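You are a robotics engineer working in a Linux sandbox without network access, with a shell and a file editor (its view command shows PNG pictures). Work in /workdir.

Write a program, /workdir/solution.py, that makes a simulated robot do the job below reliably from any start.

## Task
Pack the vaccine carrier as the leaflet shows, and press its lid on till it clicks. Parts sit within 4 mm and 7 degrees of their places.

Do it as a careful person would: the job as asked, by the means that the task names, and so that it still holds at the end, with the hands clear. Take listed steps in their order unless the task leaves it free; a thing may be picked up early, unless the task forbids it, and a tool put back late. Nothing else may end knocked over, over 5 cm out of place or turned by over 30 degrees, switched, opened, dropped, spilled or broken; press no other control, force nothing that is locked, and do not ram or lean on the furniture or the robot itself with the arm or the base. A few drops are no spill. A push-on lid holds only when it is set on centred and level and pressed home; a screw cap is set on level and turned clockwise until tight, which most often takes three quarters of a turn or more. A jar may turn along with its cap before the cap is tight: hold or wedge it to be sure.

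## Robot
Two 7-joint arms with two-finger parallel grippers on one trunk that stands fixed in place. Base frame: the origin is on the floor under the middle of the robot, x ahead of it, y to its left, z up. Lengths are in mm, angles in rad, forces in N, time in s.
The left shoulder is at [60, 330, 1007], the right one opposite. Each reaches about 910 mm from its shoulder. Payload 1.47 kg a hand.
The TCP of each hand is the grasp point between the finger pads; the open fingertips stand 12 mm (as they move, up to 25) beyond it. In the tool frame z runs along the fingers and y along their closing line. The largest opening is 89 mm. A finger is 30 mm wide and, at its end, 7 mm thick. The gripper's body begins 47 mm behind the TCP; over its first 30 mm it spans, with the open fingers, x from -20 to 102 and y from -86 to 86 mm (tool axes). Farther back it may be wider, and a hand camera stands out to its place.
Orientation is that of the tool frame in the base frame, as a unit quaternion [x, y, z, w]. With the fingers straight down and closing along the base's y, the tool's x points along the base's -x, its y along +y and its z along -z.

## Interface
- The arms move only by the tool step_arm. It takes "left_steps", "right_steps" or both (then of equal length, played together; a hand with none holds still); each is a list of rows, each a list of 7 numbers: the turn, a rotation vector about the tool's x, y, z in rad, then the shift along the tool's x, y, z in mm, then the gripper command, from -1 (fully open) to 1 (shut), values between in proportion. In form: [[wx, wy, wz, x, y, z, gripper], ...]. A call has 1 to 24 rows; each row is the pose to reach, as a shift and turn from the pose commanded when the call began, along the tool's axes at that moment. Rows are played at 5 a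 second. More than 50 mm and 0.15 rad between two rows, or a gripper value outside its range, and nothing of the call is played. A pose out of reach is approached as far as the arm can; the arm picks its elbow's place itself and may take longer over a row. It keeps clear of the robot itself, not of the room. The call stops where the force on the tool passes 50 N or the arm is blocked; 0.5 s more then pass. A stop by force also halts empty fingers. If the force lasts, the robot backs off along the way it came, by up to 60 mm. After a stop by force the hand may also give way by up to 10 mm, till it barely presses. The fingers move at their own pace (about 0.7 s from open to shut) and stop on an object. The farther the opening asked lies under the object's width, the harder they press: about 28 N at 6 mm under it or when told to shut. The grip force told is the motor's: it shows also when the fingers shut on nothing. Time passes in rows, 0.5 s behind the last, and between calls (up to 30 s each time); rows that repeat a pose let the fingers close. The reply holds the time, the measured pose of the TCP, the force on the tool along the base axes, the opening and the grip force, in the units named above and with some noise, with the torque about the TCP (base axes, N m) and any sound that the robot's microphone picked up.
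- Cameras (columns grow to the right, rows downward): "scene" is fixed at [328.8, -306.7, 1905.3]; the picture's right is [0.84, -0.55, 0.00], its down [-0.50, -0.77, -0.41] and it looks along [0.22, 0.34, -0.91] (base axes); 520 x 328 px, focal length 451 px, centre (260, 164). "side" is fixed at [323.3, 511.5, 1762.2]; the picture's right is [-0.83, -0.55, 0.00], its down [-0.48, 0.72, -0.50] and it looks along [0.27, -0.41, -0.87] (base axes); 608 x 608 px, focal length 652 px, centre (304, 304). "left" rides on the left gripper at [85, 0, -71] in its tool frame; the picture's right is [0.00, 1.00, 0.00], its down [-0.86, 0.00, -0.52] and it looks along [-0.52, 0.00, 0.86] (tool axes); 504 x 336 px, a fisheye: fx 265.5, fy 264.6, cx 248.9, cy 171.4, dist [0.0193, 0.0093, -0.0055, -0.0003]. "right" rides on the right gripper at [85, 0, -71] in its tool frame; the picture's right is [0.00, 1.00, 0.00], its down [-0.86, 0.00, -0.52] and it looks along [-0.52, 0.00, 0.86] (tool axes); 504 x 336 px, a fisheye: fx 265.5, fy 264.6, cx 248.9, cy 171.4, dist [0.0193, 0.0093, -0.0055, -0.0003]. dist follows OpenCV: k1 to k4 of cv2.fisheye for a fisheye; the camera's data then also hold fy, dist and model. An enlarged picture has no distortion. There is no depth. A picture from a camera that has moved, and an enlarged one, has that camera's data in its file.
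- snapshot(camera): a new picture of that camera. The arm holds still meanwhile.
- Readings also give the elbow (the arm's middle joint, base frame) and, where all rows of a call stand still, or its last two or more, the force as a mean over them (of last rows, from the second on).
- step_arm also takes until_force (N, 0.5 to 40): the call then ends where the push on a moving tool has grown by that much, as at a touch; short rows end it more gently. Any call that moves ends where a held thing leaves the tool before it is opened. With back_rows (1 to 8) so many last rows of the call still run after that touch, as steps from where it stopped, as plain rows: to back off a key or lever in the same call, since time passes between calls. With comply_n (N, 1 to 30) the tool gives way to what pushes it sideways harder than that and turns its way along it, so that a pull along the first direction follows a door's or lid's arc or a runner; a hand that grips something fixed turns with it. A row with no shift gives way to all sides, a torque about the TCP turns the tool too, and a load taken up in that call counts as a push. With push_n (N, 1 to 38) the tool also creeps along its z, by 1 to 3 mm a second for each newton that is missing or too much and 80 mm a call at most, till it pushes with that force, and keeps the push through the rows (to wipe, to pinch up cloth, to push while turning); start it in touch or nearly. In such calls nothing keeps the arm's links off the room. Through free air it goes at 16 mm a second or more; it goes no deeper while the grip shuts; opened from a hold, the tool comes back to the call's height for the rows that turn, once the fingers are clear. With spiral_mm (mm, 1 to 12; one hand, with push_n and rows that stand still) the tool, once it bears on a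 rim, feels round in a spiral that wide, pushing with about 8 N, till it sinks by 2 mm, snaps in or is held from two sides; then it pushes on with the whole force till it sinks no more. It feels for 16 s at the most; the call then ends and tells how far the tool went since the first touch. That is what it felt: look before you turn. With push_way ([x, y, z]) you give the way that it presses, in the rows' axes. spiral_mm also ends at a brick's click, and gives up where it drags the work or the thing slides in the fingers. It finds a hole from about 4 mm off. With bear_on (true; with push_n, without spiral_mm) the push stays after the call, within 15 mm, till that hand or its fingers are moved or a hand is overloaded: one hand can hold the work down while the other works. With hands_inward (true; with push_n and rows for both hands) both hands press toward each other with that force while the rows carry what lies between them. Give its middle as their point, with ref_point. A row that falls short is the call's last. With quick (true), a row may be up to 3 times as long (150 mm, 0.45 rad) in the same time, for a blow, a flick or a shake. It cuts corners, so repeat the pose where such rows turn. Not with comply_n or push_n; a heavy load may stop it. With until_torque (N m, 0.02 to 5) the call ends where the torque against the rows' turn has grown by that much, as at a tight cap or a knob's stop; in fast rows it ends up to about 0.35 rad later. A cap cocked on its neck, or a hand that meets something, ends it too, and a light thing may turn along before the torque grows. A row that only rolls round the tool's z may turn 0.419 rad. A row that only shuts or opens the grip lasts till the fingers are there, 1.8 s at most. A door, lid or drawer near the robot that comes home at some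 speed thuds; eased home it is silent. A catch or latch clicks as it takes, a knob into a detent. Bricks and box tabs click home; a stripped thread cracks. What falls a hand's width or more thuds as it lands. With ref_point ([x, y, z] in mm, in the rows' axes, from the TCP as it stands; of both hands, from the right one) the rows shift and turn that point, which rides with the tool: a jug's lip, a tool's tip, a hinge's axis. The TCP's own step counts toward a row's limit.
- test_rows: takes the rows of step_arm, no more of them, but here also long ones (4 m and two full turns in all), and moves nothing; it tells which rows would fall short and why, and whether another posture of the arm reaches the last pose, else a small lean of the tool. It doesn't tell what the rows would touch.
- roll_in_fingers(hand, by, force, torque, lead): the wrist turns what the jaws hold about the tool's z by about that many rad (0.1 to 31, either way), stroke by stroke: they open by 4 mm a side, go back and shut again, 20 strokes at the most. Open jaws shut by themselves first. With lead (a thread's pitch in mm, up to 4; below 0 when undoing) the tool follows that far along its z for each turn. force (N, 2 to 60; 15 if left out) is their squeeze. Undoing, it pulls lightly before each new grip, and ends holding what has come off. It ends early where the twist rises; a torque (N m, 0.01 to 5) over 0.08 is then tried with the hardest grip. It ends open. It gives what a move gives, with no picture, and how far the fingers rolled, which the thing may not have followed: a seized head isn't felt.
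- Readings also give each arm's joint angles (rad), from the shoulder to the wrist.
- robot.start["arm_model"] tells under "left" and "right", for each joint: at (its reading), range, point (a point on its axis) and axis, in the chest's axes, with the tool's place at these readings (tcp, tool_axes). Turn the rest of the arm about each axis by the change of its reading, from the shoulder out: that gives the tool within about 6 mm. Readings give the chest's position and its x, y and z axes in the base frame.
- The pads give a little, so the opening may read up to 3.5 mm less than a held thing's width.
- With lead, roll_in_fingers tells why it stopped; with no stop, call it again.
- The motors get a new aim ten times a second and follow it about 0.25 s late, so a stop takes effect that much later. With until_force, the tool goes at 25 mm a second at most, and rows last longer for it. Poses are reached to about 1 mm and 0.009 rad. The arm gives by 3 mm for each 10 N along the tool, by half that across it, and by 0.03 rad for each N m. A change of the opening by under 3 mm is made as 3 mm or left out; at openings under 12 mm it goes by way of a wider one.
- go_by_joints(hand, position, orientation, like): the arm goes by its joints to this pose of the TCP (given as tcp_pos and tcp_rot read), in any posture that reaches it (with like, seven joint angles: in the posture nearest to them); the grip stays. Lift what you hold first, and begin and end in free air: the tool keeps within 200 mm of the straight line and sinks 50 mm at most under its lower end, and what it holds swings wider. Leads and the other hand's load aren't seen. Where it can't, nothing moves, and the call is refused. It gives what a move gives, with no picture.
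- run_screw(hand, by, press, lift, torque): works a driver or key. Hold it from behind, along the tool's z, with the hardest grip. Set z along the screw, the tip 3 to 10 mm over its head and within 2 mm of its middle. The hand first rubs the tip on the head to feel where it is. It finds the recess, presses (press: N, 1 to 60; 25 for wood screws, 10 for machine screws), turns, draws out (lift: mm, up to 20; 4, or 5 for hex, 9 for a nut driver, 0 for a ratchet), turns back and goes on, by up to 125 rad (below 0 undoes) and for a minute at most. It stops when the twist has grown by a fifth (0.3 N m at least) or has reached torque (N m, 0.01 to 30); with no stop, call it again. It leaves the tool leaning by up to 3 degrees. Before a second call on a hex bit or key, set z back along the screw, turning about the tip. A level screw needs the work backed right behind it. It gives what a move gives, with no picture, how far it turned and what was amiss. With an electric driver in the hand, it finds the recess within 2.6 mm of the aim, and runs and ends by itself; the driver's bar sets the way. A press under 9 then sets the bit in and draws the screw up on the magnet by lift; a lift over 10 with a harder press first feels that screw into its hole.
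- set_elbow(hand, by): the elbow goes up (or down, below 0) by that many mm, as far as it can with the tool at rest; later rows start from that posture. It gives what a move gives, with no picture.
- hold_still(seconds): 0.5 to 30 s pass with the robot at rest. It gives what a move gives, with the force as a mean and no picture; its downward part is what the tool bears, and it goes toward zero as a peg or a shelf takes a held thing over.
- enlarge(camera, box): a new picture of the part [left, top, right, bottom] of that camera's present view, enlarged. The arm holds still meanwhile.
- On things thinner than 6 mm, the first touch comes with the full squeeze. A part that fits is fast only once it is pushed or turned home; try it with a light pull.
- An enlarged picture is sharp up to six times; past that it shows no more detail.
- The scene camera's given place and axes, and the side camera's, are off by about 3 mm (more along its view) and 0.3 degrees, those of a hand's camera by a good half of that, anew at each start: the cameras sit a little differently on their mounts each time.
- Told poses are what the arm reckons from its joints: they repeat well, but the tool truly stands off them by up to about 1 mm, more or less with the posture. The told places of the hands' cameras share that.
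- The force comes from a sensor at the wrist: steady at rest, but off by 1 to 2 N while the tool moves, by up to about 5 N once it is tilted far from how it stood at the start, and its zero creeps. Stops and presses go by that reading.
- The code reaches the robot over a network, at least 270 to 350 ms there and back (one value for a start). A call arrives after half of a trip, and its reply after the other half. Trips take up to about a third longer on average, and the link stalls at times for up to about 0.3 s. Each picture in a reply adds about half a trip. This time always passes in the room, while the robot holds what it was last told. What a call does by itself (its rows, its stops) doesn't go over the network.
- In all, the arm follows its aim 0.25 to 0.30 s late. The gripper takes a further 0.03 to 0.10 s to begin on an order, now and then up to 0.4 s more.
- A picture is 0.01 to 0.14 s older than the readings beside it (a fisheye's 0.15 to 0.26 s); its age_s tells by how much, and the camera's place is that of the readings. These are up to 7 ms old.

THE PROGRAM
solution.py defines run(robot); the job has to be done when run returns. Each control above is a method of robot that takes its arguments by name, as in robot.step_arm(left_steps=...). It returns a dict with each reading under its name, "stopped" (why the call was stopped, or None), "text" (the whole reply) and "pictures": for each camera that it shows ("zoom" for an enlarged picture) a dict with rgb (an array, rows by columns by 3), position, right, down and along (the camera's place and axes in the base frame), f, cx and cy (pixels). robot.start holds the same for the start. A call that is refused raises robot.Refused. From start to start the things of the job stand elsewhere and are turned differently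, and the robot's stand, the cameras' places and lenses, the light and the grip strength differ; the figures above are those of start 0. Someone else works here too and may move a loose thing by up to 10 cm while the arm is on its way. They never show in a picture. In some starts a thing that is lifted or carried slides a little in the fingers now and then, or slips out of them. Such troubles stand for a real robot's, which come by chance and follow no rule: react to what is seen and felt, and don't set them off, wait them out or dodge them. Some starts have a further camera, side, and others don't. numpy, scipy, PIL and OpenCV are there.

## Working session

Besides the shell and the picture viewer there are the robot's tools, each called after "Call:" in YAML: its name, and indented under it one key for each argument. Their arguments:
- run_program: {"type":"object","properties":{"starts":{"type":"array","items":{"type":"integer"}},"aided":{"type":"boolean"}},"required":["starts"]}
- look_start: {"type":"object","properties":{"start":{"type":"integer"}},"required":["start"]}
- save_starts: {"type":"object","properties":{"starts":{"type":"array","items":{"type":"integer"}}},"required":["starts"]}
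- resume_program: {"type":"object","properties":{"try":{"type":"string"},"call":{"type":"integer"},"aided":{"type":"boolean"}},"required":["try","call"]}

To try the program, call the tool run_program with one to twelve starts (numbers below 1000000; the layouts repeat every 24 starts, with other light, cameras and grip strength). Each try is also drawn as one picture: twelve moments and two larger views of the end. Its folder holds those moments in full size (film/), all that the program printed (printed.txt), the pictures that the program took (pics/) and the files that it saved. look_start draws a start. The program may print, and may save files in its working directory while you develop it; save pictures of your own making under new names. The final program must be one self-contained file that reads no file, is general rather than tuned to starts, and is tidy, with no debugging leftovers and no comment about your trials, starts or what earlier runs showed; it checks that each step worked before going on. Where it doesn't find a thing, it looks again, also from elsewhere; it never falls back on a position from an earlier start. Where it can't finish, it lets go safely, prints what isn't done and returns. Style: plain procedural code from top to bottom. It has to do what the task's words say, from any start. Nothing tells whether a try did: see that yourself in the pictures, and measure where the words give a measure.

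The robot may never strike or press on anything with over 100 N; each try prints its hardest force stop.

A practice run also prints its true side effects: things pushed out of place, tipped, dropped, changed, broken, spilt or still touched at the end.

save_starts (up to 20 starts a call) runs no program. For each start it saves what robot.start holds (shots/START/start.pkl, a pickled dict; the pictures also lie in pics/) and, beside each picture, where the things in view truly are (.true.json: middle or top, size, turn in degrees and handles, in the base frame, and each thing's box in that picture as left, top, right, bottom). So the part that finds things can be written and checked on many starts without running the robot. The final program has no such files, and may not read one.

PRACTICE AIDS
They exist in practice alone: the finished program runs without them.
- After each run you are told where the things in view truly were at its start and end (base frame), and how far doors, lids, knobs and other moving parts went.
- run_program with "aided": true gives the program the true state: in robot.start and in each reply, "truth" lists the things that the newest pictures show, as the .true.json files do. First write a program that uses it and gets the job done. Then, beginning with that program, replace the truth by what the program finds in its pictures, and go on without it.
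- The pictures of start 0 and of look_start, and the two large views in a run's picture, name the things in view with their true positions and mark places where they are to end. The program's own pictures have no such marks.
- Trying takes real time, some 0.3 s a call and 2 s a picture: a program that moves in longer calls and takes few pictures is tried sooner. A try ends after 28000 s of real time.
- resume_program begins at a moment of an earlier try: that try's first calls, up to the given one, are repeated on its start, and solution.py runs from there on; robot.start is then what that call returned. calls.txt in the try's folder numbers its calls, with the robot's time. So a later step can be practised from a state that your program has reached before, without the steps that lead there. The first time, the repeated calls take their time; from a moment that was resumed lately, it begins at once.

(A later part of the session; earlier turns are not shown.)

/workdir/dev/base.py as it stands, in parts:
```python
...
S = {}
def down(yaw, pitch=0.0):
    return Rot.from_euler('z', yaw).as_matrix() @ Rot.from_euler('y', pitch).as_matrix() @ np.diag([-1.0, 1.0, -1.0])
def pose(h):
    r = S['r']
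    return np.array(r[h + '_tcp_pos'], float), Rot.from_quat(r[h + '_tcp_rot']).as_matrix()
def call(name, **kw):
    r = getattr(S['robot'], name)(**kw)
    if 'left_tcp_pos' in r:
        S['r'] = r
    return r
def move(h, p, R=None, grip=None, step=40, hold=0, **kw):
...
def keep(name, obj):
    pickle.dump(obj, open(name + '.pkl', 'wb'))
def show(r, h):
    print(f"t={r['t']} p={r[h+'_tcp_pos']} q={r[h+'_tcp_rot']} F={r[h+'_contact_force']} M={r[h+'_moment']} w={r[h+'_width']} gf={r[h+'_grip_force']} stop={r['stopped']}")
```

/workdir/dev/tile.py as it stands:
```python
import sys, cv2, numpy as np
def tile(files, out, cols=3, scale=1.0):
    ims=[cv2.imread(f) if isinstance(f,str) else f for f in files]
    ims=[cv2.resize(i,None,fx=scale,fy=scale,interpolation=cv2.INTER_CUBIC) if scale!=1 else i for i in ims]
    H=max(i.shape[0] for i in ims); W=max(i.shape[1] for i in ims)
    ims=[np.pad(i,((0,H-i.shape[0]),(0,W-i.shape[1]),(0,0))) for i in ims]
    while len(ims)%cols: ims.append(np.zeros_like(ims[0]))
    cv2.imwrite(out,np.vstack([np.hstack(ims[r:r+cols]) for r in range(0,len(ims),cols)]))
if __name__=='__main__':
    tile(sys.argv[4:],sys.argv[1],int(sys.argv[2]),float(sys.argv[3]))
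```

View /workdir/pics/a.png

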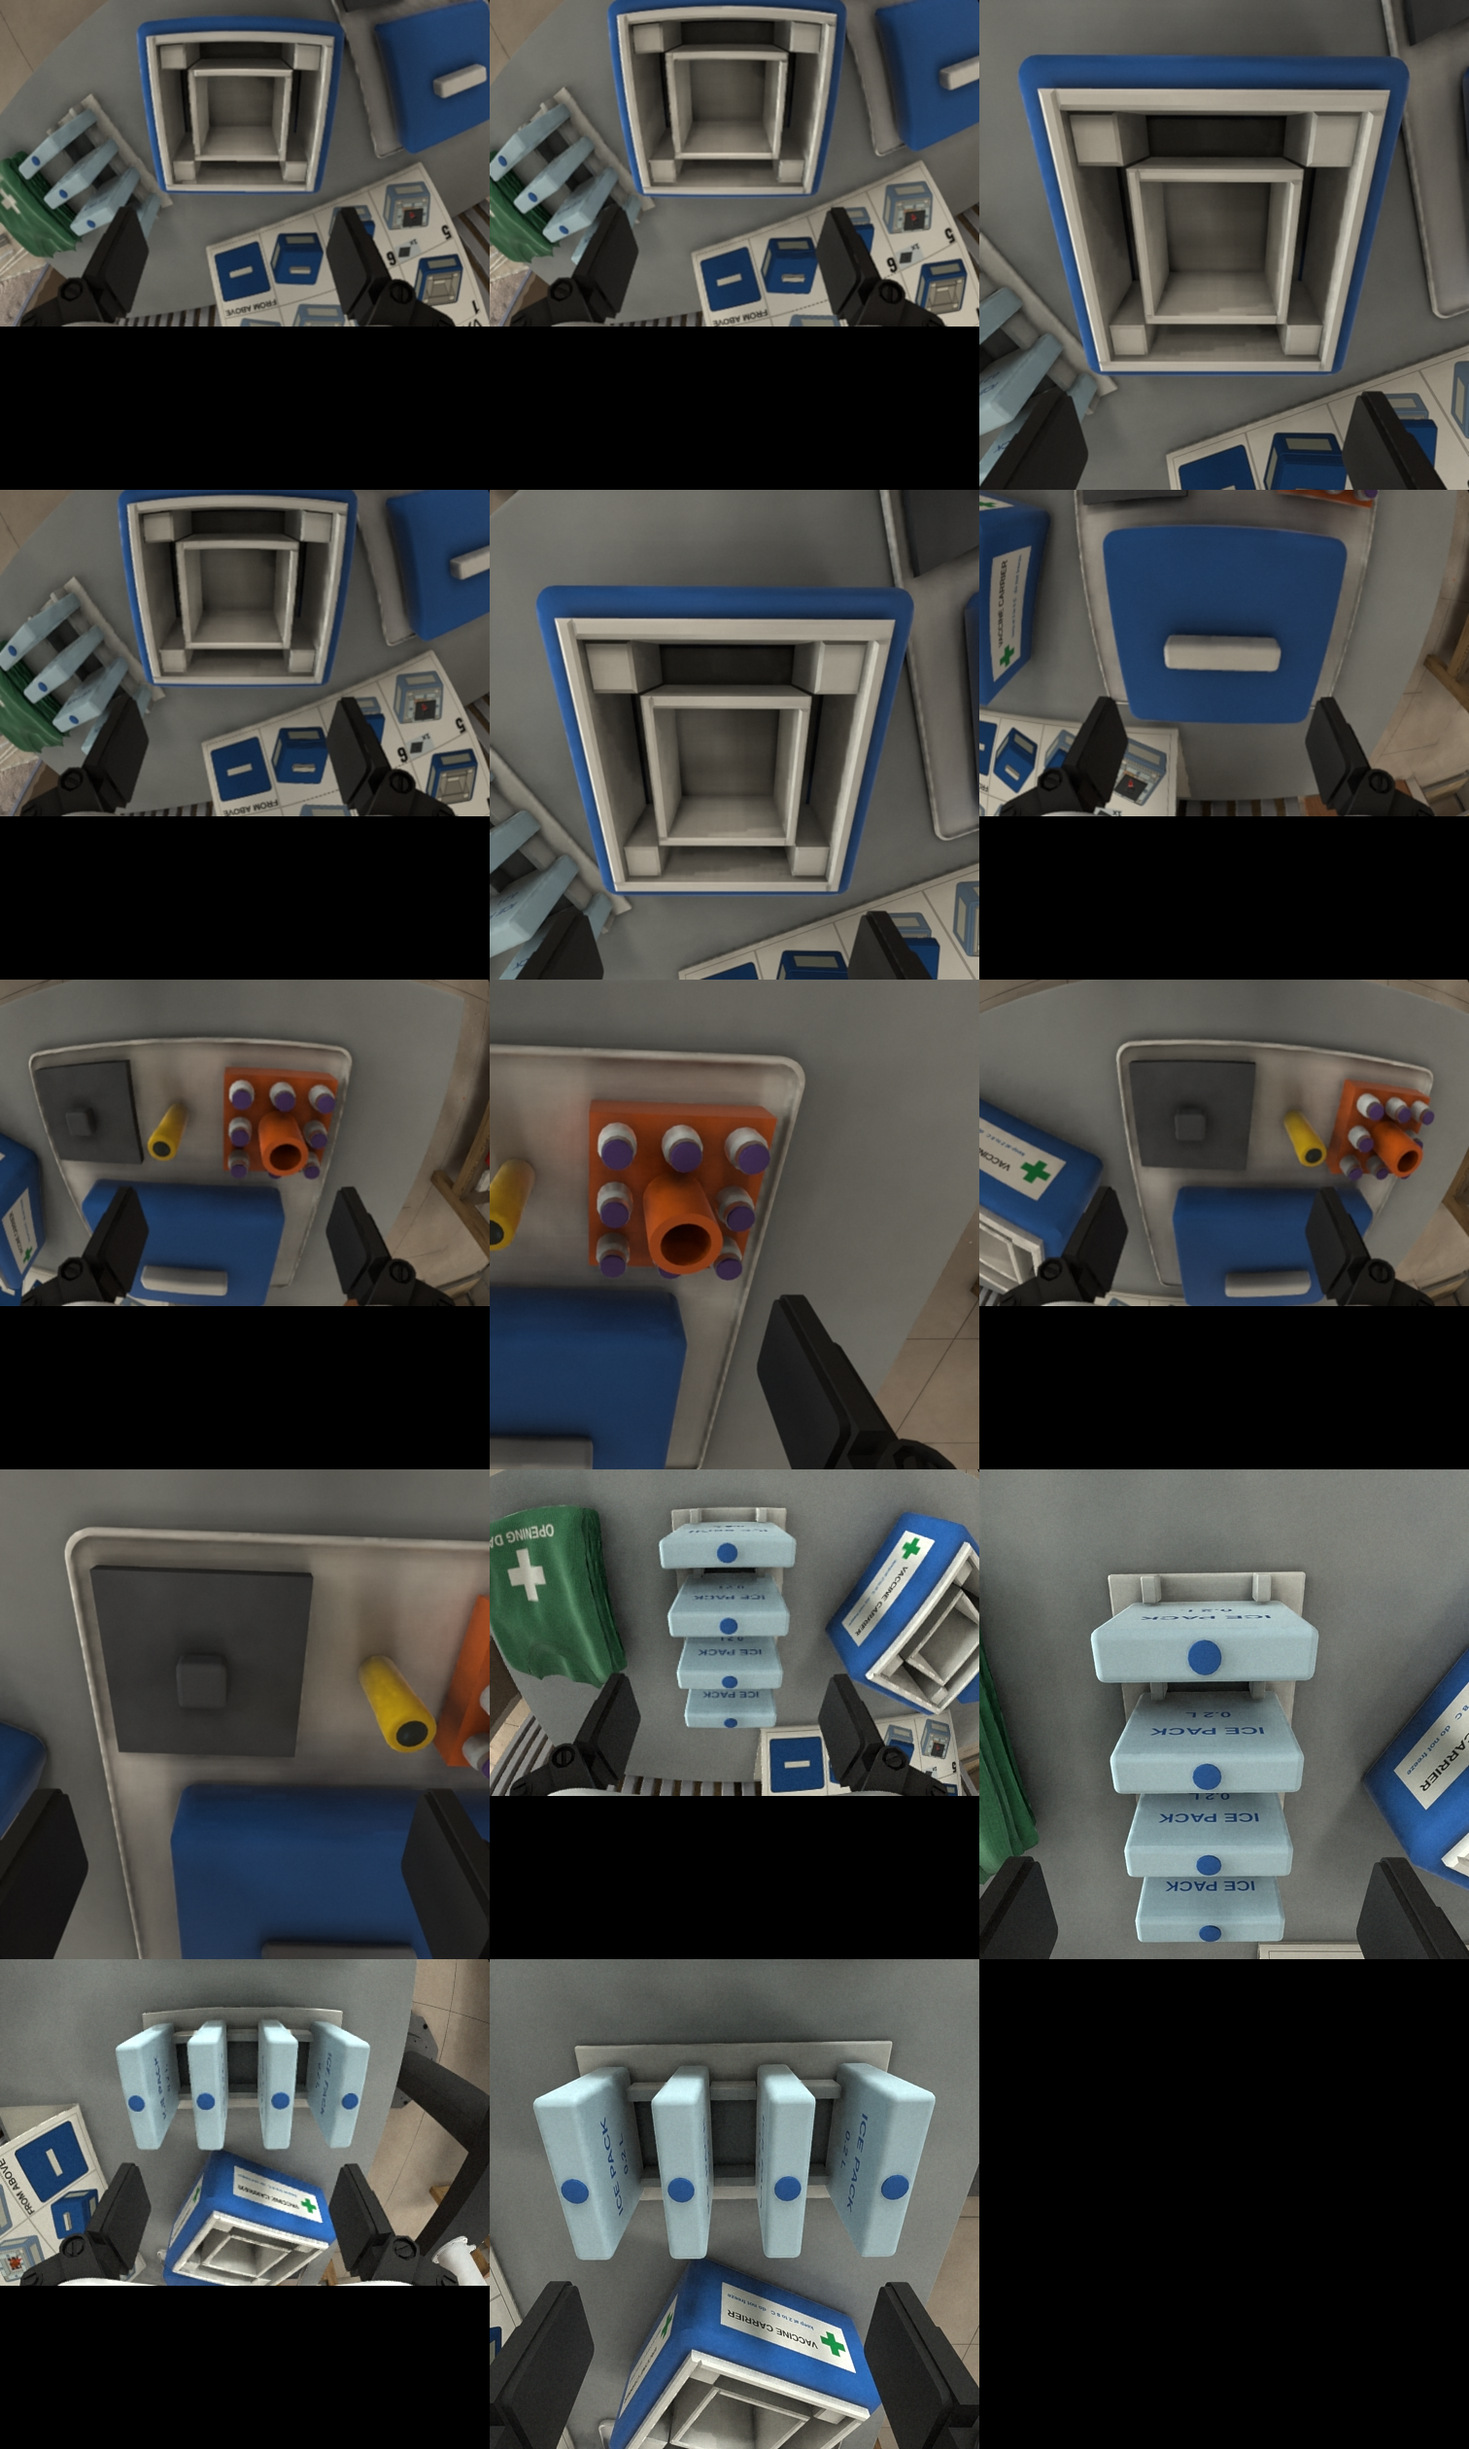

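```bash
cd /workdir; cat > dev/kin0.py <<'EOF'
import pickle, numpy as np
from scipy.spatial.transform import Rotation as Rot
s = pickle.load(open('shots/0/start.pkl','rb'))
def fk(m,q):
    R=np.eye(3); t=np.zeros(3); pts=[]
    for i in range(7):
        p=R@np.array(m['point'][i])+t; a=R@np.array(m['axis'][i]); a/=np.linalg.norm(a)
        pts.append(p)
        Q=Rot.from_rotvec(a*(q[i]-m['at'][i])).as_matrix()
        R=Q@R; t=Q@(t-p)+p
    return R@np.array(m['tcp'])+t, R@np.array(m['tool_axes']).T, pts
if __name__=='__main__':
    sh=pickle.load(open('runs/003_start0/shots.pkl','rb'))
    for k,(p,(P,R),tr) in sh.items():
        print(k,P,np.round(Rot.from_matrix(R@np.diag([-1,1,-1])).as_euler('ZYX',degrees=True),1),{a:(np.round(b,3) if a!='rgb' and a!='model' else None) for a,b in p.items() if a in('f','cx','cy','position','along')}, p['rgb'].shape)
    for h in ('left','right'):
        m=s['arm_model'][h]
        for q4 in (0,0.1,0.2,0.3,0.4,0.5,0.66,1,1.5,2):
            q=np.array(m['at']); q[3]=q4
            P,R,pts=fk(m,q)
            print(h,q4,np.linalg.norm(pts[5]-pts[0]))
        P,R,pts=fk(m,np.zeros(7)); print(np.round(pts,1),np.round(P,1),np.round(R,2))
    print(fk(s['arm_model']['left'],[0.227, 0.909, 0.536, 0.66, -0.412, 1.644, -3.067]))
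EOF
python dev/kin0.py
```

```text
c0 [674.4  57.6 999.3] [-27.1   0.2  -0.3] {'position': array([ 599.3,   95.7, 1069.9]), 'along': array([ 0.458, -0.237, -0.857]), 'f': np.float64(265.5), 'cx': np.float64(248.9), 'cy': np.float64(171.4)} (336, 504, 3)
c1 [690.9  49.6 968. ] [-27.   -0.2   0.3] {'position': array([ 615.8,   87.7, 1038.2]), 'along': array([ 0.464, -0.232, -0.855]), 'f': np.float64(265.5), 'cx': np.float64(248.9), 'cy': np.float64(171.4)} (336, 504, 3)
c1z [690.9  49.6 968. ] [-27.   -0.2   0.3] {'position': array([ 615.8,   87.6, 1038.1]), 'along': array([ 0.463, -0.232, -0.855]), 'f': np.float64(353.4), 'cx': np.float64(249.5), 'cy': np.float64(343.0)} (504, 504, 3)
c2 [691.4  49.4 967.9] [-27.   -0.2   0.3] {'position': array([ 615.8,   87.2, 1037.8]), 'along': array([ 0.464, -0.232, -0.855]), 'f': np.float64(265.5), 'cx': np.float64(248.9), 'cy': np.float64(171.4)} (336, 504, 3)
c2z [691.4  49.4 967.9] [-27.   -0.2   0.3] {'position': array([ 615.9,   87.2, 1037.7]), 'along': array([ 0.465, -0.232, -0.855]), 'f': np.float64(339.8), 'cx': np.float64(249.4), 'cy': np.float64(375.9)} (504, 504, 3)
v0 [595.8 399.6 859.6] [ 0.1 -0.1  0.3] {'position': array([511.6, 398.8, 930. ]), 'along': array([ 0.52 ,  0.006, -0.854]), 'f': np.float64(265.5), 'cx': np.float64(248.9), 'cy': np.float64(171.4)} (336, 504, 3)
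v0z [595.8 399.6 859.6] [ 0.1 -0.1  0.3] {'position': array([511.6, 398.8, 930.1]), 'along': array([ 0.52 ,  0.006, -0.854]), 'f': np.float64(412.3), 'cx': np.float64(130.8), 'cy': np.float64(254.8)} (504, 504, 3)
f0 [590.7 291.2 860.7] [-0.1  0.1 -0.2] {'position': array([506.5, 291.4, 930.7]), 'along': array([ 0.516, -0.004, -0.857]), 'f': np.float64(265.5), 'cx': np.float64(248.9), 'cy': np.float64(171.4)} (336, 504, 3)
f0z [590.7 291.2 860.7] [-0.1  0.1 -0.2] {'position': array([506.5, 291.3, 930.7]), 'along': array([ 0.516, -0.004, -0.857]), 'f': np.float64(436.0), 'cx': np.float64(260.4), 'cy': np.float64(254.7)} (504, 504, 3)
l0 [739.4 339.1 902. ] [-0.2 -0.2  0.1] {'position': array([654.9, 338.9, 971.7]), 'along': array([ 0.52 , -0.   , -0.854]), 'f': np.float64(265.5), 'cx': np.float64(248.9), 'cy': np.float64(171.4)} (336, 504, 3)
p0 [ 640.2 -187.5  948.9] [-0.1  0.2 -0.1] {'position': array([ 555.3, -186.9, 1020. ]), 'along': array([ 0.516, -0.001, -0.856]), 'f': np.float64(265.5), 'cx': np.float64(248.9), 'cy': np.float64(171.4)} (336, 504, 3)
p0z [ 640.2 -187.5  948.9] [-0.1  0.2 -0.1] {'position': array([ 555.2, -187.1, 1020.4]), 'along': array([ 0.517, -0.001, -0.856]), 'f': np.float64(415.5), 'cx': np.float64(238.1), 'cy': np.float64(333.5)} (504, 504, 3)
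p1 [ 680.2 -186.   950.9] [90.   0.   0.2] {'position': array([ 680.5, -271.3, 1022.3]), 'along': array([ 0.   ,  0.518, -0.856]), 'f': np.float64(265.5), 'cx': np.float64(248.9), 'cy': np.float64(171.4)} (336, 504, 3)
p1z [ 680.2 -186.   950.9] [90.   0.   0.2] {'position': array([ 680.4, -271.2, 1022.3]), 'along': array([ 0.001,  0.518, -0.856]), 'f': np.float64(375.5), 'cx': np.float64(249.4), 'cy': np.float64(272.9)} (504, 504, 3)
left 0 635.8866432424786
left 0.1 641.4973990867837
left 0.2 645.516158056871
left 0.3 647.9326631686954
left 0.4 648.7407493610591
left 0.5 647.938355435657
left 0.66 643.311371817951
left 1 619.9841502683666
left 1.5 553.8035712230502
left 2 453.649104561196
[[ 60.  330.    0. ]
 [ 60.  330.    0. ]
 [ 60.  330.  293. ]
 [112.5 330.  292.9]
 [ 35.  330.  635.4]
 [ 35.  330.  635.4]
 [-41.  330.  732.4]] [-41.  330.  882.2] [[-1. -0. -0.]
 [ 0. -1.  0.]
 [-0.  0.  1.]]
right 0 635.967979783283
right 0.1 641.5721752858944
right 0.2 645.58415723832
right 0.3 647.9936865258595
right 0.4 648.7946162157034
right 0.5 647.9849034710005
right 0.66 643.3459185150546
right 1 619.9923237836562
right 1.5 553.7721267027333
right 2 453.57904999507105
[[  60.  -330.     0. ]
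 [  60.  -330.     0. ]
 [  60.  -330.   293. ]
 [ 112.5 -330.   293. ]
 [  35.1 -330.   635.5]
 [  35.1 -330.   635.5]
 [ -41.  -330.   732.5]] [ -41.  -330.   882.3] [[-1. -0. -0.]
 [ 0. -1.  0.]
 [-0.  0.  1.]]
(array([673.85243871,  57.61945369,  -8.02841523]), array([[-0.89068987,  0.45458582, -0.00483046],
       [ 0.45459671,  0.89069632, -0.00140015],
       [ 0.003666  , -0.00344303, -0.99998736]]), [array([ 60., 330.,   0.]), array([ 60., 330.,   0.]), array([285.23987243, 277.97515453, 180.05808874]), array([306.20336937, 245.62030498, 144.37398154]), array([610.1357709 ,  97.45553671, 239.01666082]), array([610.1357709 ,  97.45553671, 239.01666082]), array([674.56951283,  57.84935067, 141.76969208])])
```

```bash
cd /workdir; cat > dev/vis0.py <<'EOF'
import numpy as np, cv2, pickle, json
def project(pic, P):
    d = np.asarray(P, float) - np.asarray(pic['position'])
    x, y, z = d @ np.asarray(pic['right']), d @ np.asarray(pic['down']), d @ np.asarray(pic['along'])
    if pic.get('model') == 'fisheye':
        r = np.hypot(x, y) + 1e-9
        t = np.arctan2(r, z); k = pic['dist']
        s = t * (1 + k[0]*t**2 + k[1]*t**4 + k[2]*t**6 + k[3]*t**8) / r
        return np.stack([pic['cx'] + pic['f']*x*s, pic['cy'] + pic['fy']*y*s], -1)
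    return np.stack([pic['cx'] + pic['f']*x/z, pic['cy'] + pic['f']*y/z], -1)
def plan(pic, c, yaw, z, half=110, s=4, grid=True):
    n = int(2*half*s)
    a = (np.arange(n)+0.5)/s - half
    V, U = np.meshgrid(-a, -a)
    cy, sy = np.cos(yaw), np.sin(yaw)
    P = np.stack([c[0]+cy*U-sy*V, c[1]+sy*U+cy*V, np.full_like(U, z)], -1)
    uv = project(pic, P).astype(np.float32) - 0.5
    im = cv2.remap(pic['rgb'], uv[...,0], uv[...,1], cv2.INTER_CUBIC)[..., ::-1].copy()
    if grid:
        for k in range(-int(half//10)*10, int(half)+1, 10):
            p = int(round((half-k)*s))
            for q in range(-int(half//10)*10, int(half)+1, 10):
                cv2.circle(im, (p, int(round((half-q)*s))), 1, (0,255,0) if k%50==0 and q%50==0 else (0,0,255), -1)
    return im
def load(run, name):
    p = json.load(open(f'{run}/pics/{name}.json')); p['rgb'] = cv2.imread(f'{run}/pics/{name}.png')[..., ::-1].copy()
    return p
EOF
cat > /tmp/t.py <<'EOF'
import sys; sys.path.insert(0,'dev')
from vis0 import *; from tile import tile
sh=pickle.load(open('runs/003_start0/shots.pkl','rb'))
a=[plan(sh['c1z'][0],(674,57),np.radians(-27),848), plan(load('runs/002_start0','003_zoom'),(674,57),np.radians(-27),848)]
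tile(a,'pics/a.png',2)
EOF
python /tmp/t.py
```

```text
(no output)
```

View /workdir/pics/a.png

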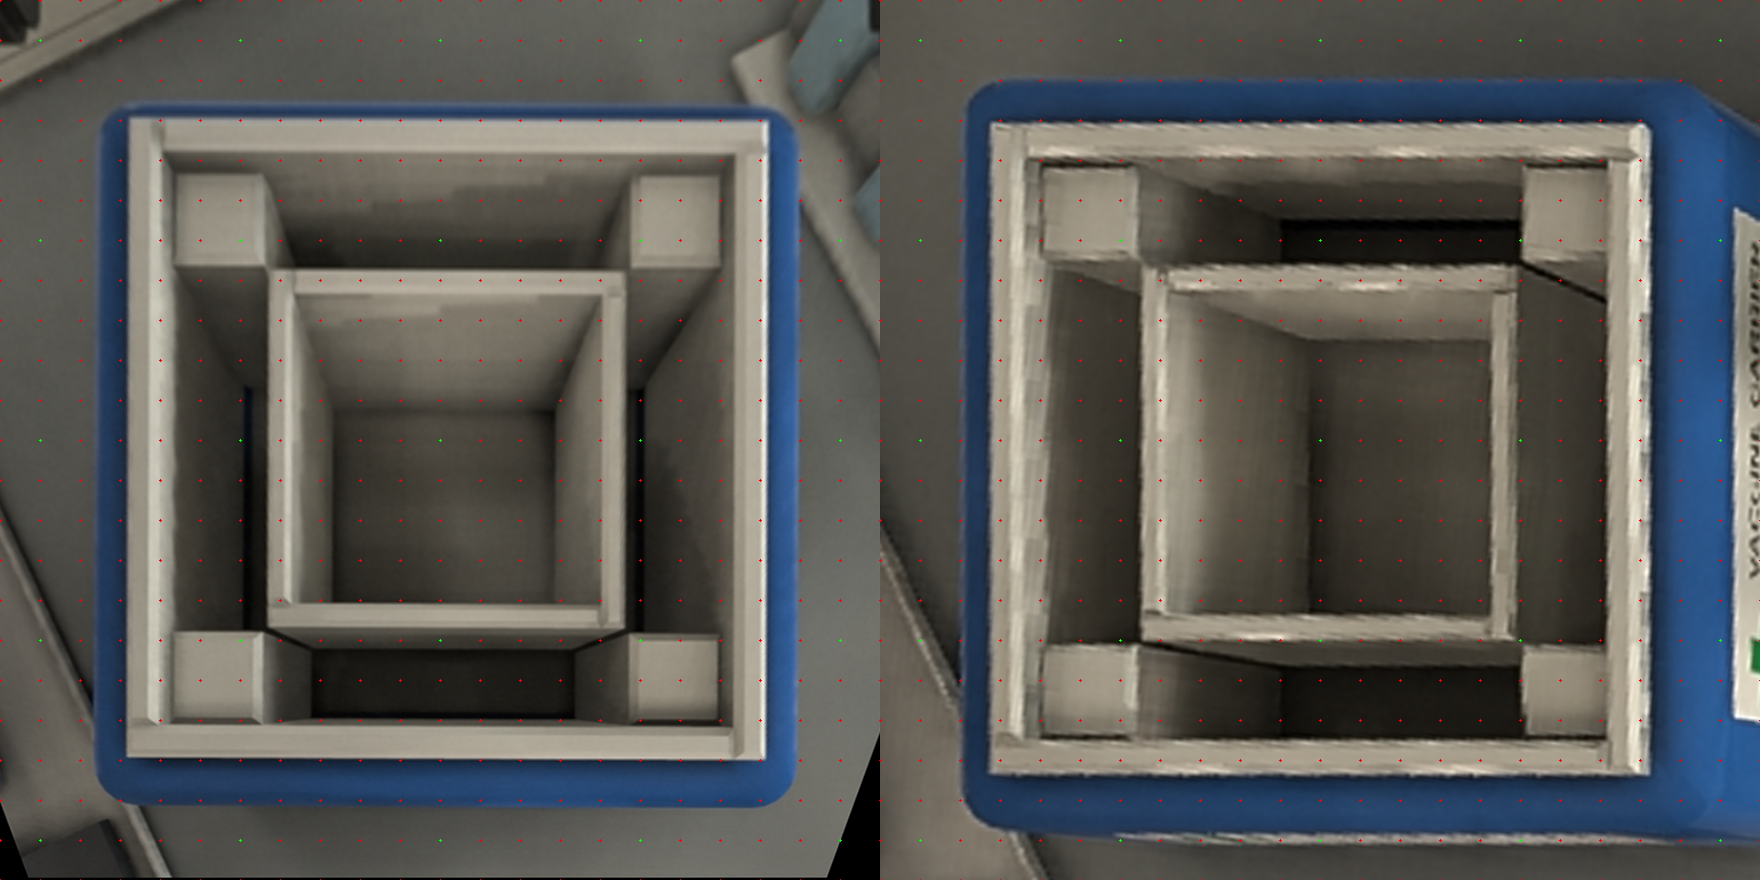

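```bash
cd /workdir; cat >> dev/base.py <<'EOF'
SH = {'left': np.array([60., 330, 1007]), 'right': np.array([60., -330, 1007])}
def tool(yaw, lean=0.0):
    return down(np.radians(yaw), np.radians(lean))
def like(h, p, yaw):
    a = np.arctan2(p[1] - SH[h][1], p[0] - SH[h][0])
    q7 = (np.radians(yaw) - a) % (2 * np.pi) - np.pi
    s = -1 if h == 'left' else 1
    return [float(x) for x in (s * a, 0.5, 0, 1.5, 0, 1.0, -s * q7)]
def jump(h, p, yaw, lean=0.0):
    return call('go_by_joints', hand=h, position=[float(x) for x in p], orientation=[float(x) for x in Rot.from_matrix(tool(yaw, lean)).as_quat()], like=like(h, p, yaw))
shots = {}
def shot(name, h, box=None):
    r = call('snapshot', camera=h) if box is None else call('enlarge', camera=h, box=box)
    p = list(r['pictures'].values())[0]
    shots[name] = (p, {k: pose(k) for k in SH}, r.get('truth'))
    cv2.imwrite(name + '.png', p['rgb'][..., ::-1])
    return r
def cam_at(h, c, yaw, lean):
    R = tool(yaw, lean)
    return move(h, np.array(c, float) - R @ np.array([85, 0, -71.]), R, hold=2)
def touch(h, p, **kw):
    return move(h, p, step=4, until_force=kw.pop('f', 4), **kw)
EOF
cat dev/base.py > solution.py; cat >> solution.py <<'EOF'
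def run(robot):
    S['robot'] = robot; S['r'] = robot.start
    r = jump('right', [600, -200, 1000], 190, 31); print(r['text'])
    cam_at('right', [692, -8, 1060], 182, 31); shot('c0', 'right'); shot('c0z', 'right', [110, 30, 390, 310])
    cam_at('right', [640, -70, 1020], 182, 31); shot('c1z', 'right', [30, 0, 370, 300])
    r = cam_at('right', [740, -70, 1020], 182, 31); print(r['text']); shot('c2z', 'right', [30, 36, 370, 336])
    cam_at('right', [700, -215, 1020], 196, 31); shot('p0', 'right'); shot('p0z', 'right', [90, 0, 410, 320])
    cam_at('right', [700, -330, 1000], 106, 10); shot('p1', 'right'); shot('p1z', 'right', [90, 0, 410, 320])
    move('right', [500, -330, 1000], tool(180, 0))
    r = jump('left', [600, 250, 1000], 170, 31); print(r['text'])
    cam_at('left', [601, 389, 950], 182, 31); shot('v0', 'left'); shot('v0z', 'left', [150, 70, 350, 270])
    cam_at('left', [701, 389, 950], 182, 0); shot('v1z', 'left', [150, 70, 350, 270])
    cam_at('left', [606, 231, 950], 182, 31); shot('f0z', 'left', [150, 70, 350, 270])
    cam_at('left', [720, 260, 960], 182, 0); shot('f1z', 'left', [120, 40, 380, 300])
    cam_at('left', [768, 315, 1000], 182, 31); shot('l0z', 'left', [110, 30, 390, 310])
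    cam_at('left', [768, 180, 1000], 92, 0); shot('l1z', 'left', [90, 0, 410, 320])
    # finger length by touch
    for g in (1, 0.5, 0):
        move('left', [560, 160, 960], tool(180, 0), grip=g) if g == 1 else None
        move('left', [560, 130, 790], tool(270, 0), grip=g, hold=4)
        shot(f'g{g}', 'left')
        r = touch('left', [560, 130, 740]); show(r, 'left')
        r = call('hold_still', seconds=0.5); show(r, 'left')
    move('left', [560, 130, 900], grip=1)
    for (x, y) in ((692 - 78, -8 - 3), (692 - 44, -10), (692 - 60, -8 + 58)):
        move('left', [x, y, 890], tool(182 if y > 0 else 272, 0), grip=1, hold=2)
        r = touch('left', [x, y, 830]); show(r, 'left')
        r = call('hold_still', seconds=0.5); show(r, 'left')
        move('left', [x, y, 890])
    move('left', [692 - 85, -11, 900], tool(272, 0), grip=0.0, hold=2)
    r = move('left', [692 - 85, -11, 842], until_force=5); show(r, 'left')
    r = move('left', [692 - 85, -11, 842], grip=1, hold=5); show(r, 'left')
    r = move('left', [692 - 85 - 60, -11, 842], step=5, until_force=20); show(r, 'left')
    r = move('left', [692 - 85 - 60, -11, 850], step=5, until_force=20); show(r, 'left')
    r = call('hold_still', seconds=0.5); show(r, 'left')
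    r = move('left', [692 - 85 - 60, -11, 842], step=5); show(r, 'left')
    r = move('left', [692 - 85 - 60, -11, 842], grip=0, hold=4); show(r, 'left')
    move('left', [692 - 85 - 60, -11, 920])
    keep('shots', shots)
EOF
```

```text
(no output)
```

Call:
run_program:
  starts: [1]
  aided: true

```text
start 1: the program ran to its end; ended at 115 s after 64 calls; force stops 0; side effects: none; picture: runs/004_start1/film.png
truly, at the start (base frame, mm): vaccine carrier middle [692.0, -8.0, 794.0], turned -88.0 degrees; ice pack middle [614.0, -239.0, 797.0], turned -74.0 degrees; ice pack middle [668.0, -223.0, 797.0], turned -74.0 degrees; ice pack middle [722.0, -208.0, 797.0], turned -74.0 degrees; ice pack middle [775.0, -192.0, 797.0], turned -74.0 degrees; vial holder middle [601.0, 389.0, 774.0], turned -88.0 degrees; temperature logger middle [639.0, 306.0, 771.0], turned -9.0 degrees; foam pad middle [606.0, 231.0, 756.0], turned -88.0 degrees; carrier lid middle [768.0, 315.0, 776.0], turned -88.0 degrees; white kit tray middle [708.0, 313.0, 744.0], turned -88.0 degrees
truly, at the end (base frame, mm): vaccine carrier middle [631.0, -9.0, 794.0], turned -88.0 degrees; ice pack middle [614.0, -239.0, 797.0], turned -74.0 degrees; ice pack middle [668.0, -223.0, 797.0], turned -74.0 degrees; ice pack middle [722.0, -208.0, 797.0], turned -74.0 degrees; ice pack middle [775.0, -192.0, 797.0], turned -74.0 degrees; vial holder middle [601.0, 389.0, 774.0], turned -88.0 degrees; temperature logger middle [639.0, 306.0, 771.0], turned -9.0 degrees; foam pad middle [606.0, 231.0, 756.0], turned -88.0 degrees; carrier lid middle [768.0, 315.0, 776.0], turned -88.0 degrees; green t-shirt middle [647.0, -463.0, 792.0], its own corners (two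 of the hem, then the upper outer ends) [[758.0, -438.0, 795.0], [754.0, -514.0, 789.0], [675.0, -530.0, 791.0], [678.0, -401.0, 792.0]], the middle of its top edge [759.0, -461.0, 791.0], 28% lying open; ice pack rack middle [695.0, -216.0, 755.0], turned -74.0 degrees; folded green t-shirt middle [666.0, -460.0, 771.0], turned -89.0 degrees; folded green t-shirt middle [665.0, -468.0, 750.0], turned -91.0 degrees; white kit tray middle [708.0, 313.0, 744.0], turned -88.0 degrees; carrier leaflet middle [950.0, -84.0, 873.0], turned -93.0 degrees
] q=[0.707, 0.707, -0.002, 0.001] F=[-0.6, 0.2, 1.1] M=[-0.01, -0.03, 0.0] w=44.8 gf=0.0 stop=stopped in row 9 (left hand): the force on the tool changed by as much as was asked; the commanded pose now lies on the row's line, as far along as the tool got
t=70.4 p=[560.2, 129.9, 763.9] q=[0.707, 0.707, -0.002, 0.001] F=[-0.4, 0.1, 0.6] M=[-0.01, -0.01, 0.0] w=44.8 gf=0.0 stop=None
t=76.3 p=[614.7, -11.0, 872.5] q=[0.695, 0.719, 0.001, 0.0] F=[-0.4, 0.1, 1.1] M=[0.0, -0.04, 0.0] w=0.0 gf=21.3 stop=stopped in row 7 (left hand): the force on the tool changed by as much as was asked; the commanded pose now lies on the row's line, as far along as the tool got
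t=77.8 p=[614.8, -11.0, 872.5] q=[0.695, 0.719, 0.001, 0.0] F=[-0.3, 0.0, 0.6] M=[0.01, -0.03, 0.0] w=0.0 gf=21.0 stop=None
t=83.2 p=[648.1, -10.6, 864.6] q=[0.695, 0.719, 0.001, 0.0] F=[-0.1, 0.3, 0.5] M=[-0.04, -0.03, 0.0] w=0.0 gf=20.4 stop=stopped in row 9 (left hand): the force on the tool changed by as much as was asked; the commanded pose now lies on the row's line, as far along as the tool got
t=84.6 p=[648.1, -10.5, 864.6] q=[0.695, 0.719, 0.001, 0.0] F=[-0.1, 0.2, 0.2] M=[-0.02, -0.01, 0.0] w=0.0 gf=20.7 stop=None
t=92.2 p=[631.9, 50.6, 864.6] q=[1.0, 0.018, 0.0, 0.001] F=[0.0, 0.1, 0.4] M=[0.0, -0.01, 0.0] w=0.0 gf=21.6 stop=stopped in row 9 (left hand): the force on the tool changed by as much as was asked; the commanded pose now lies on the row's line, as far along as the tool got
t=93.6 p=[632.0, 50.5, 864.6] q=[1.0, 0.018, 0.0, 0.001] F=[0.0, -0.1, 0.2] M=[0.02, -0.01, 0.0] w=0.0 gf=21.0 stop=None
t=101.8 p=[606.8, -11.0, 841.2] q=[0.695, 0.719, -0.002, 0.001] F=[-0.1, 0.2, 0.3] M=[-0.04, -0.02, 0.0] w=44.5 gf=0.1 stop=None
t=104.3 p=[606.7, -10.6, 841.8] q=[0.695, 0.719, -0.002, 0.001] F=[-0.7, 0.8, 0.4] M=[-0.19, -0.1, -0.08] w=22.0 gf=28.5 stop=None
t=107.6 p=[547.0, -11.4, 842.6] q=[0.695, 0.719, -0.001, 0.003] F=[1.4, 0.6, 0.1] M=[-0.07, -0.19, 0.14] w=22.0 gf=28.1 stop=None
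t=108.9 p=[546.3, -10.8, 847.3] q=[0.696, 0.718, -0.006, -0.004] F=[-0.4, 0.1, -6.0] M=[0.09, 0.31, 0.08] w=22.0 gf=28.2 stop=None
t=110.2 p=[546.8, -10.5, 847.6] q=[0.695, 0.719, -0.006, -0.004] F=[0.1, -0.2, -7.0] M=[-0.1, 0.4, -0.05] w=22.0 gf=27.6 stop=None
t=111.5 p=[547.5, -11.6, 844.0] q=[0.695, 0.719, -0.001, 0.002] F=[-1.1, 0.1, -3.0] M=[0.06, -0.14, 0.04] w=22.0 gf=27.6 stop=None
t=113.4 p=[547.4, -11.0, 842.0] q=[0.695, 0.719, -0.002, -0.001] F=[0.1, 0.1, 0.4] M=[-0.02, 0.02, 0.01] w=44.8 gf=0.1 stop=None
```

```bash
cd /workdir; cut -c1-200 runs/004_start1/printed.txt | head -70; cd runs/004_start1; python ../../dev/tile.py ../../pics/a.png 3 1 c0z.png c1z.png c2z.png p0z.png p1z.png v0z.png v1z.png f0z.png f1z.png l0z.png l1z.png; python ../../dev/tile.py ../../pics/b.png 3 1 c0.png p0.png v0.png g1.png g0.5.png g0.png
```

```text
t: 3.8
left_tcp_pos: [415.3, 205.0, 1058.2]
left_tcp_rot: [0.0, 1.0, 0.0, 0.0]
left_contact_force: [0.1, 0.1, 0.3]
left_moment: [-0.01, 0.02, 0.0]
left_width: 88.7
left_grip_force: 0.1
left_joint angles: [0.661, -0.363, -0.269, 2.128, -0.096, 1.367, -2.712]
left_elbow: [24.0, 375.9, 1298.8]
right_tcp_pos: [600.3, -200.1, 999.5]
right_tcp_rot: [0.96, 0.085, 0.266, -0.023]
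right_contact_force: [0.0, 0.0, 0.2]
right_moment: [0.01, 0.03, 0.01]
right_width: 88.7
right_grip_force: 0.1
right_joint angles: [0.351, -0.051, -0.11, 2.224, -0.096, 0.431, 0.141]
right_elbow: [97.0, -323.0, 1301.9]
chest position: [0.0, -0.1, 1007.1]
chest axes: [[1.0, 0.0, 0.0], [0.0, 1.0, 0.0], [0.0, 0.0, 1.0]]
t: 11.4
left_tcp_pos: [415.4, 205.0, 1058.2]
left_tcp_rot: [0.0, 1.0, 0.0, 0.0]
left_contact_force: [-0.3, -0.2, 0.1]
left_mean force: [-0.31, -0.12, 0.1]
left_moment: [0.03, -0.06, -0.01]
left_width: 88.7
left_grip_force: 0.1
left_joint angles: [0.661, -0.363, -0.269, 2.128, -0.096, 1.367, -2.712]
left_elbow: [24.0, 375.9, 1298.8]
right_tcp_pos: [703.8, -71.0, 915.2]
right_tcp_rot: [0.963, 0.016, 0.267, -0.005]
right_contact_force: [-0.3, 0.2, 0.2]
right_mean force: [0.55, 0.0, 0.21]
right_moment: [-0.03, -0.01, -0.01]
right_width: 88.7
right_grip_force: 0.2
right_joint angles: [0.403, 0.511, 0.005, 1.691, -0.435, 0.466, 0.717]
right_elbow: [234.0, -255.0, 1237.1]
right joints allow a turn about the tool's z of: [3.142, -4.014]
chest position: [0.0, -0.1, 1007.1]
chest axes: [[1.0, 0.0, 0.0], [0.0, 1.0, 0.0], [0.0, 0.0, 1.0]]
t: 26.8
left_tcp_pos: [599.7, 250.0, 1000.0]
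left_tcp_rot: [0.96, -0.083, 0.267, 0.022]
left_contact_force: [-0.4, 0.6, 0.4]
left_moment: [-0.07, -0.02, -0.05]
left_width: 88.7
left_grip_force: 0.1
left_joint angles: [0.244, -0.086, -0.098, 2.26, 0.012, 0.422, -0.037]
left_elbow: [87.9, 327.9, 1302.9]
right_tcp_pos: [499.7, -329.8, 998.5]
right_tcp_rot: [1.0, -0.002, 0.004, -0.001]
right_contact_force: [0.2, 0.1, -0.2]
right_moment: [-0.02, 0.03, 0.0]
right_width: 88.7
right_grip_force: 0.0
right_joint angles: [0.058, -0.126, -0.054, 2.089, -0.007, 1.169, 0.009]
right_elbow: [76.0, -332.0, 1303.9]
chest position: [0.0, -0.1, 1007.1]
chest axes: [[1.0, 0.0, 0.0], [0.0, 1.0, 0.0], [0.0, 0.0, 1.0]]
t=56.5 p=[559.7, 130.3, 764.5] q=[0.707, 0.707, 0.002, -0.002] F=[-0.2, 0.3, 0.4] M=[-0.03, 0.0, -0.01] w=0.0 gf=21.9 stop=stopped in row 9 (left hand): the force on the tool changed by as much as was
t=57.8 p=[559.9, 130.3, 764.5] q=[0.707, 0.707, 0.002, -0.002] F=[-0.2, 0.2, 0.1] M=[-0.03, 0.01, -0.01] w=0.0 gf=22.7 stop=None
t=62.8 p=[560.3, 130.1, 765.5] q=[0.707, 0.707, -0.002, 0.0] F=[-0.6, 0.2, 1.0] M=[-0.01, -0.01, 0.01] w=22.0 gf=0.0 stop=stopped in row 9 (left hand): the force on the tool changed by as much as was 
t=64.1 p=[560.4, 130.1, 765.5] q=[0.707, 0.707, -0.002, 0.0] F=[-0.3, 0.2, 0.3] M=[-0.01, -0.01, 0.01] w=22.0 gf=0.1 stop=None
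t=69.1 p=[560.1, 129.9, 763.9] q=[0.707, 0.707, -0.002, 0.001] F=[-0.6, 0.2, 1.1] M=[-0.01, -0.03, 0.0] w=44.8 gf=0.0 stop=stopped in row 9 (left hand): the force on the tool changed by as much as was
t=70.4 p=[560.2, 129.9, 763.9] q=[0.707, 0.707, -0.002, 0.001] F=[-0.4, 0.1, 0.6] M=[-0.01, -0.01, 0.0] w=44.8 gf=0.0 stop=None
t=76.3 p=[614.7, -11.0, 872.5] q=[0.695, 0.719, 0.001, 0.0] F=[-0.4, 0.1, 1.1] M=[0.0, -0.04, 0.0] w=0.0 gf=21.3 stop=stopped in row 7 (left hand): the force on the tool changed by as much as was aske
t=77.8 p=[614.8, -11.0, 872.5] q=[0.695, 0.719, 0.001, 0.0] F=[-0.3, 0.0, 0.6] M=[0.01, -0.03, 0.0] w=0.0 gf=21.0 stop=None
t=83.2 p=[648.1, -10.6, 864.6] q=[0.695, 0.719, 0.001, 0.0] F=[-0.1, 0.3, 0.5] M=[-0.04, -0.03, 0.0] w=0.0 gf=20.4 stop=stopped in row 9 (left hand): the force on the tool changed by as much as was as
t=84.6 p=[648.1, -10.5, 864.6] q=[0.695, 0.719, 0.001, 0.0] F=[-0.1, 0.2, 0.2] M=[-0.02, -0.01, 0.0] w=0.0 gf=20.7 stop=None
```

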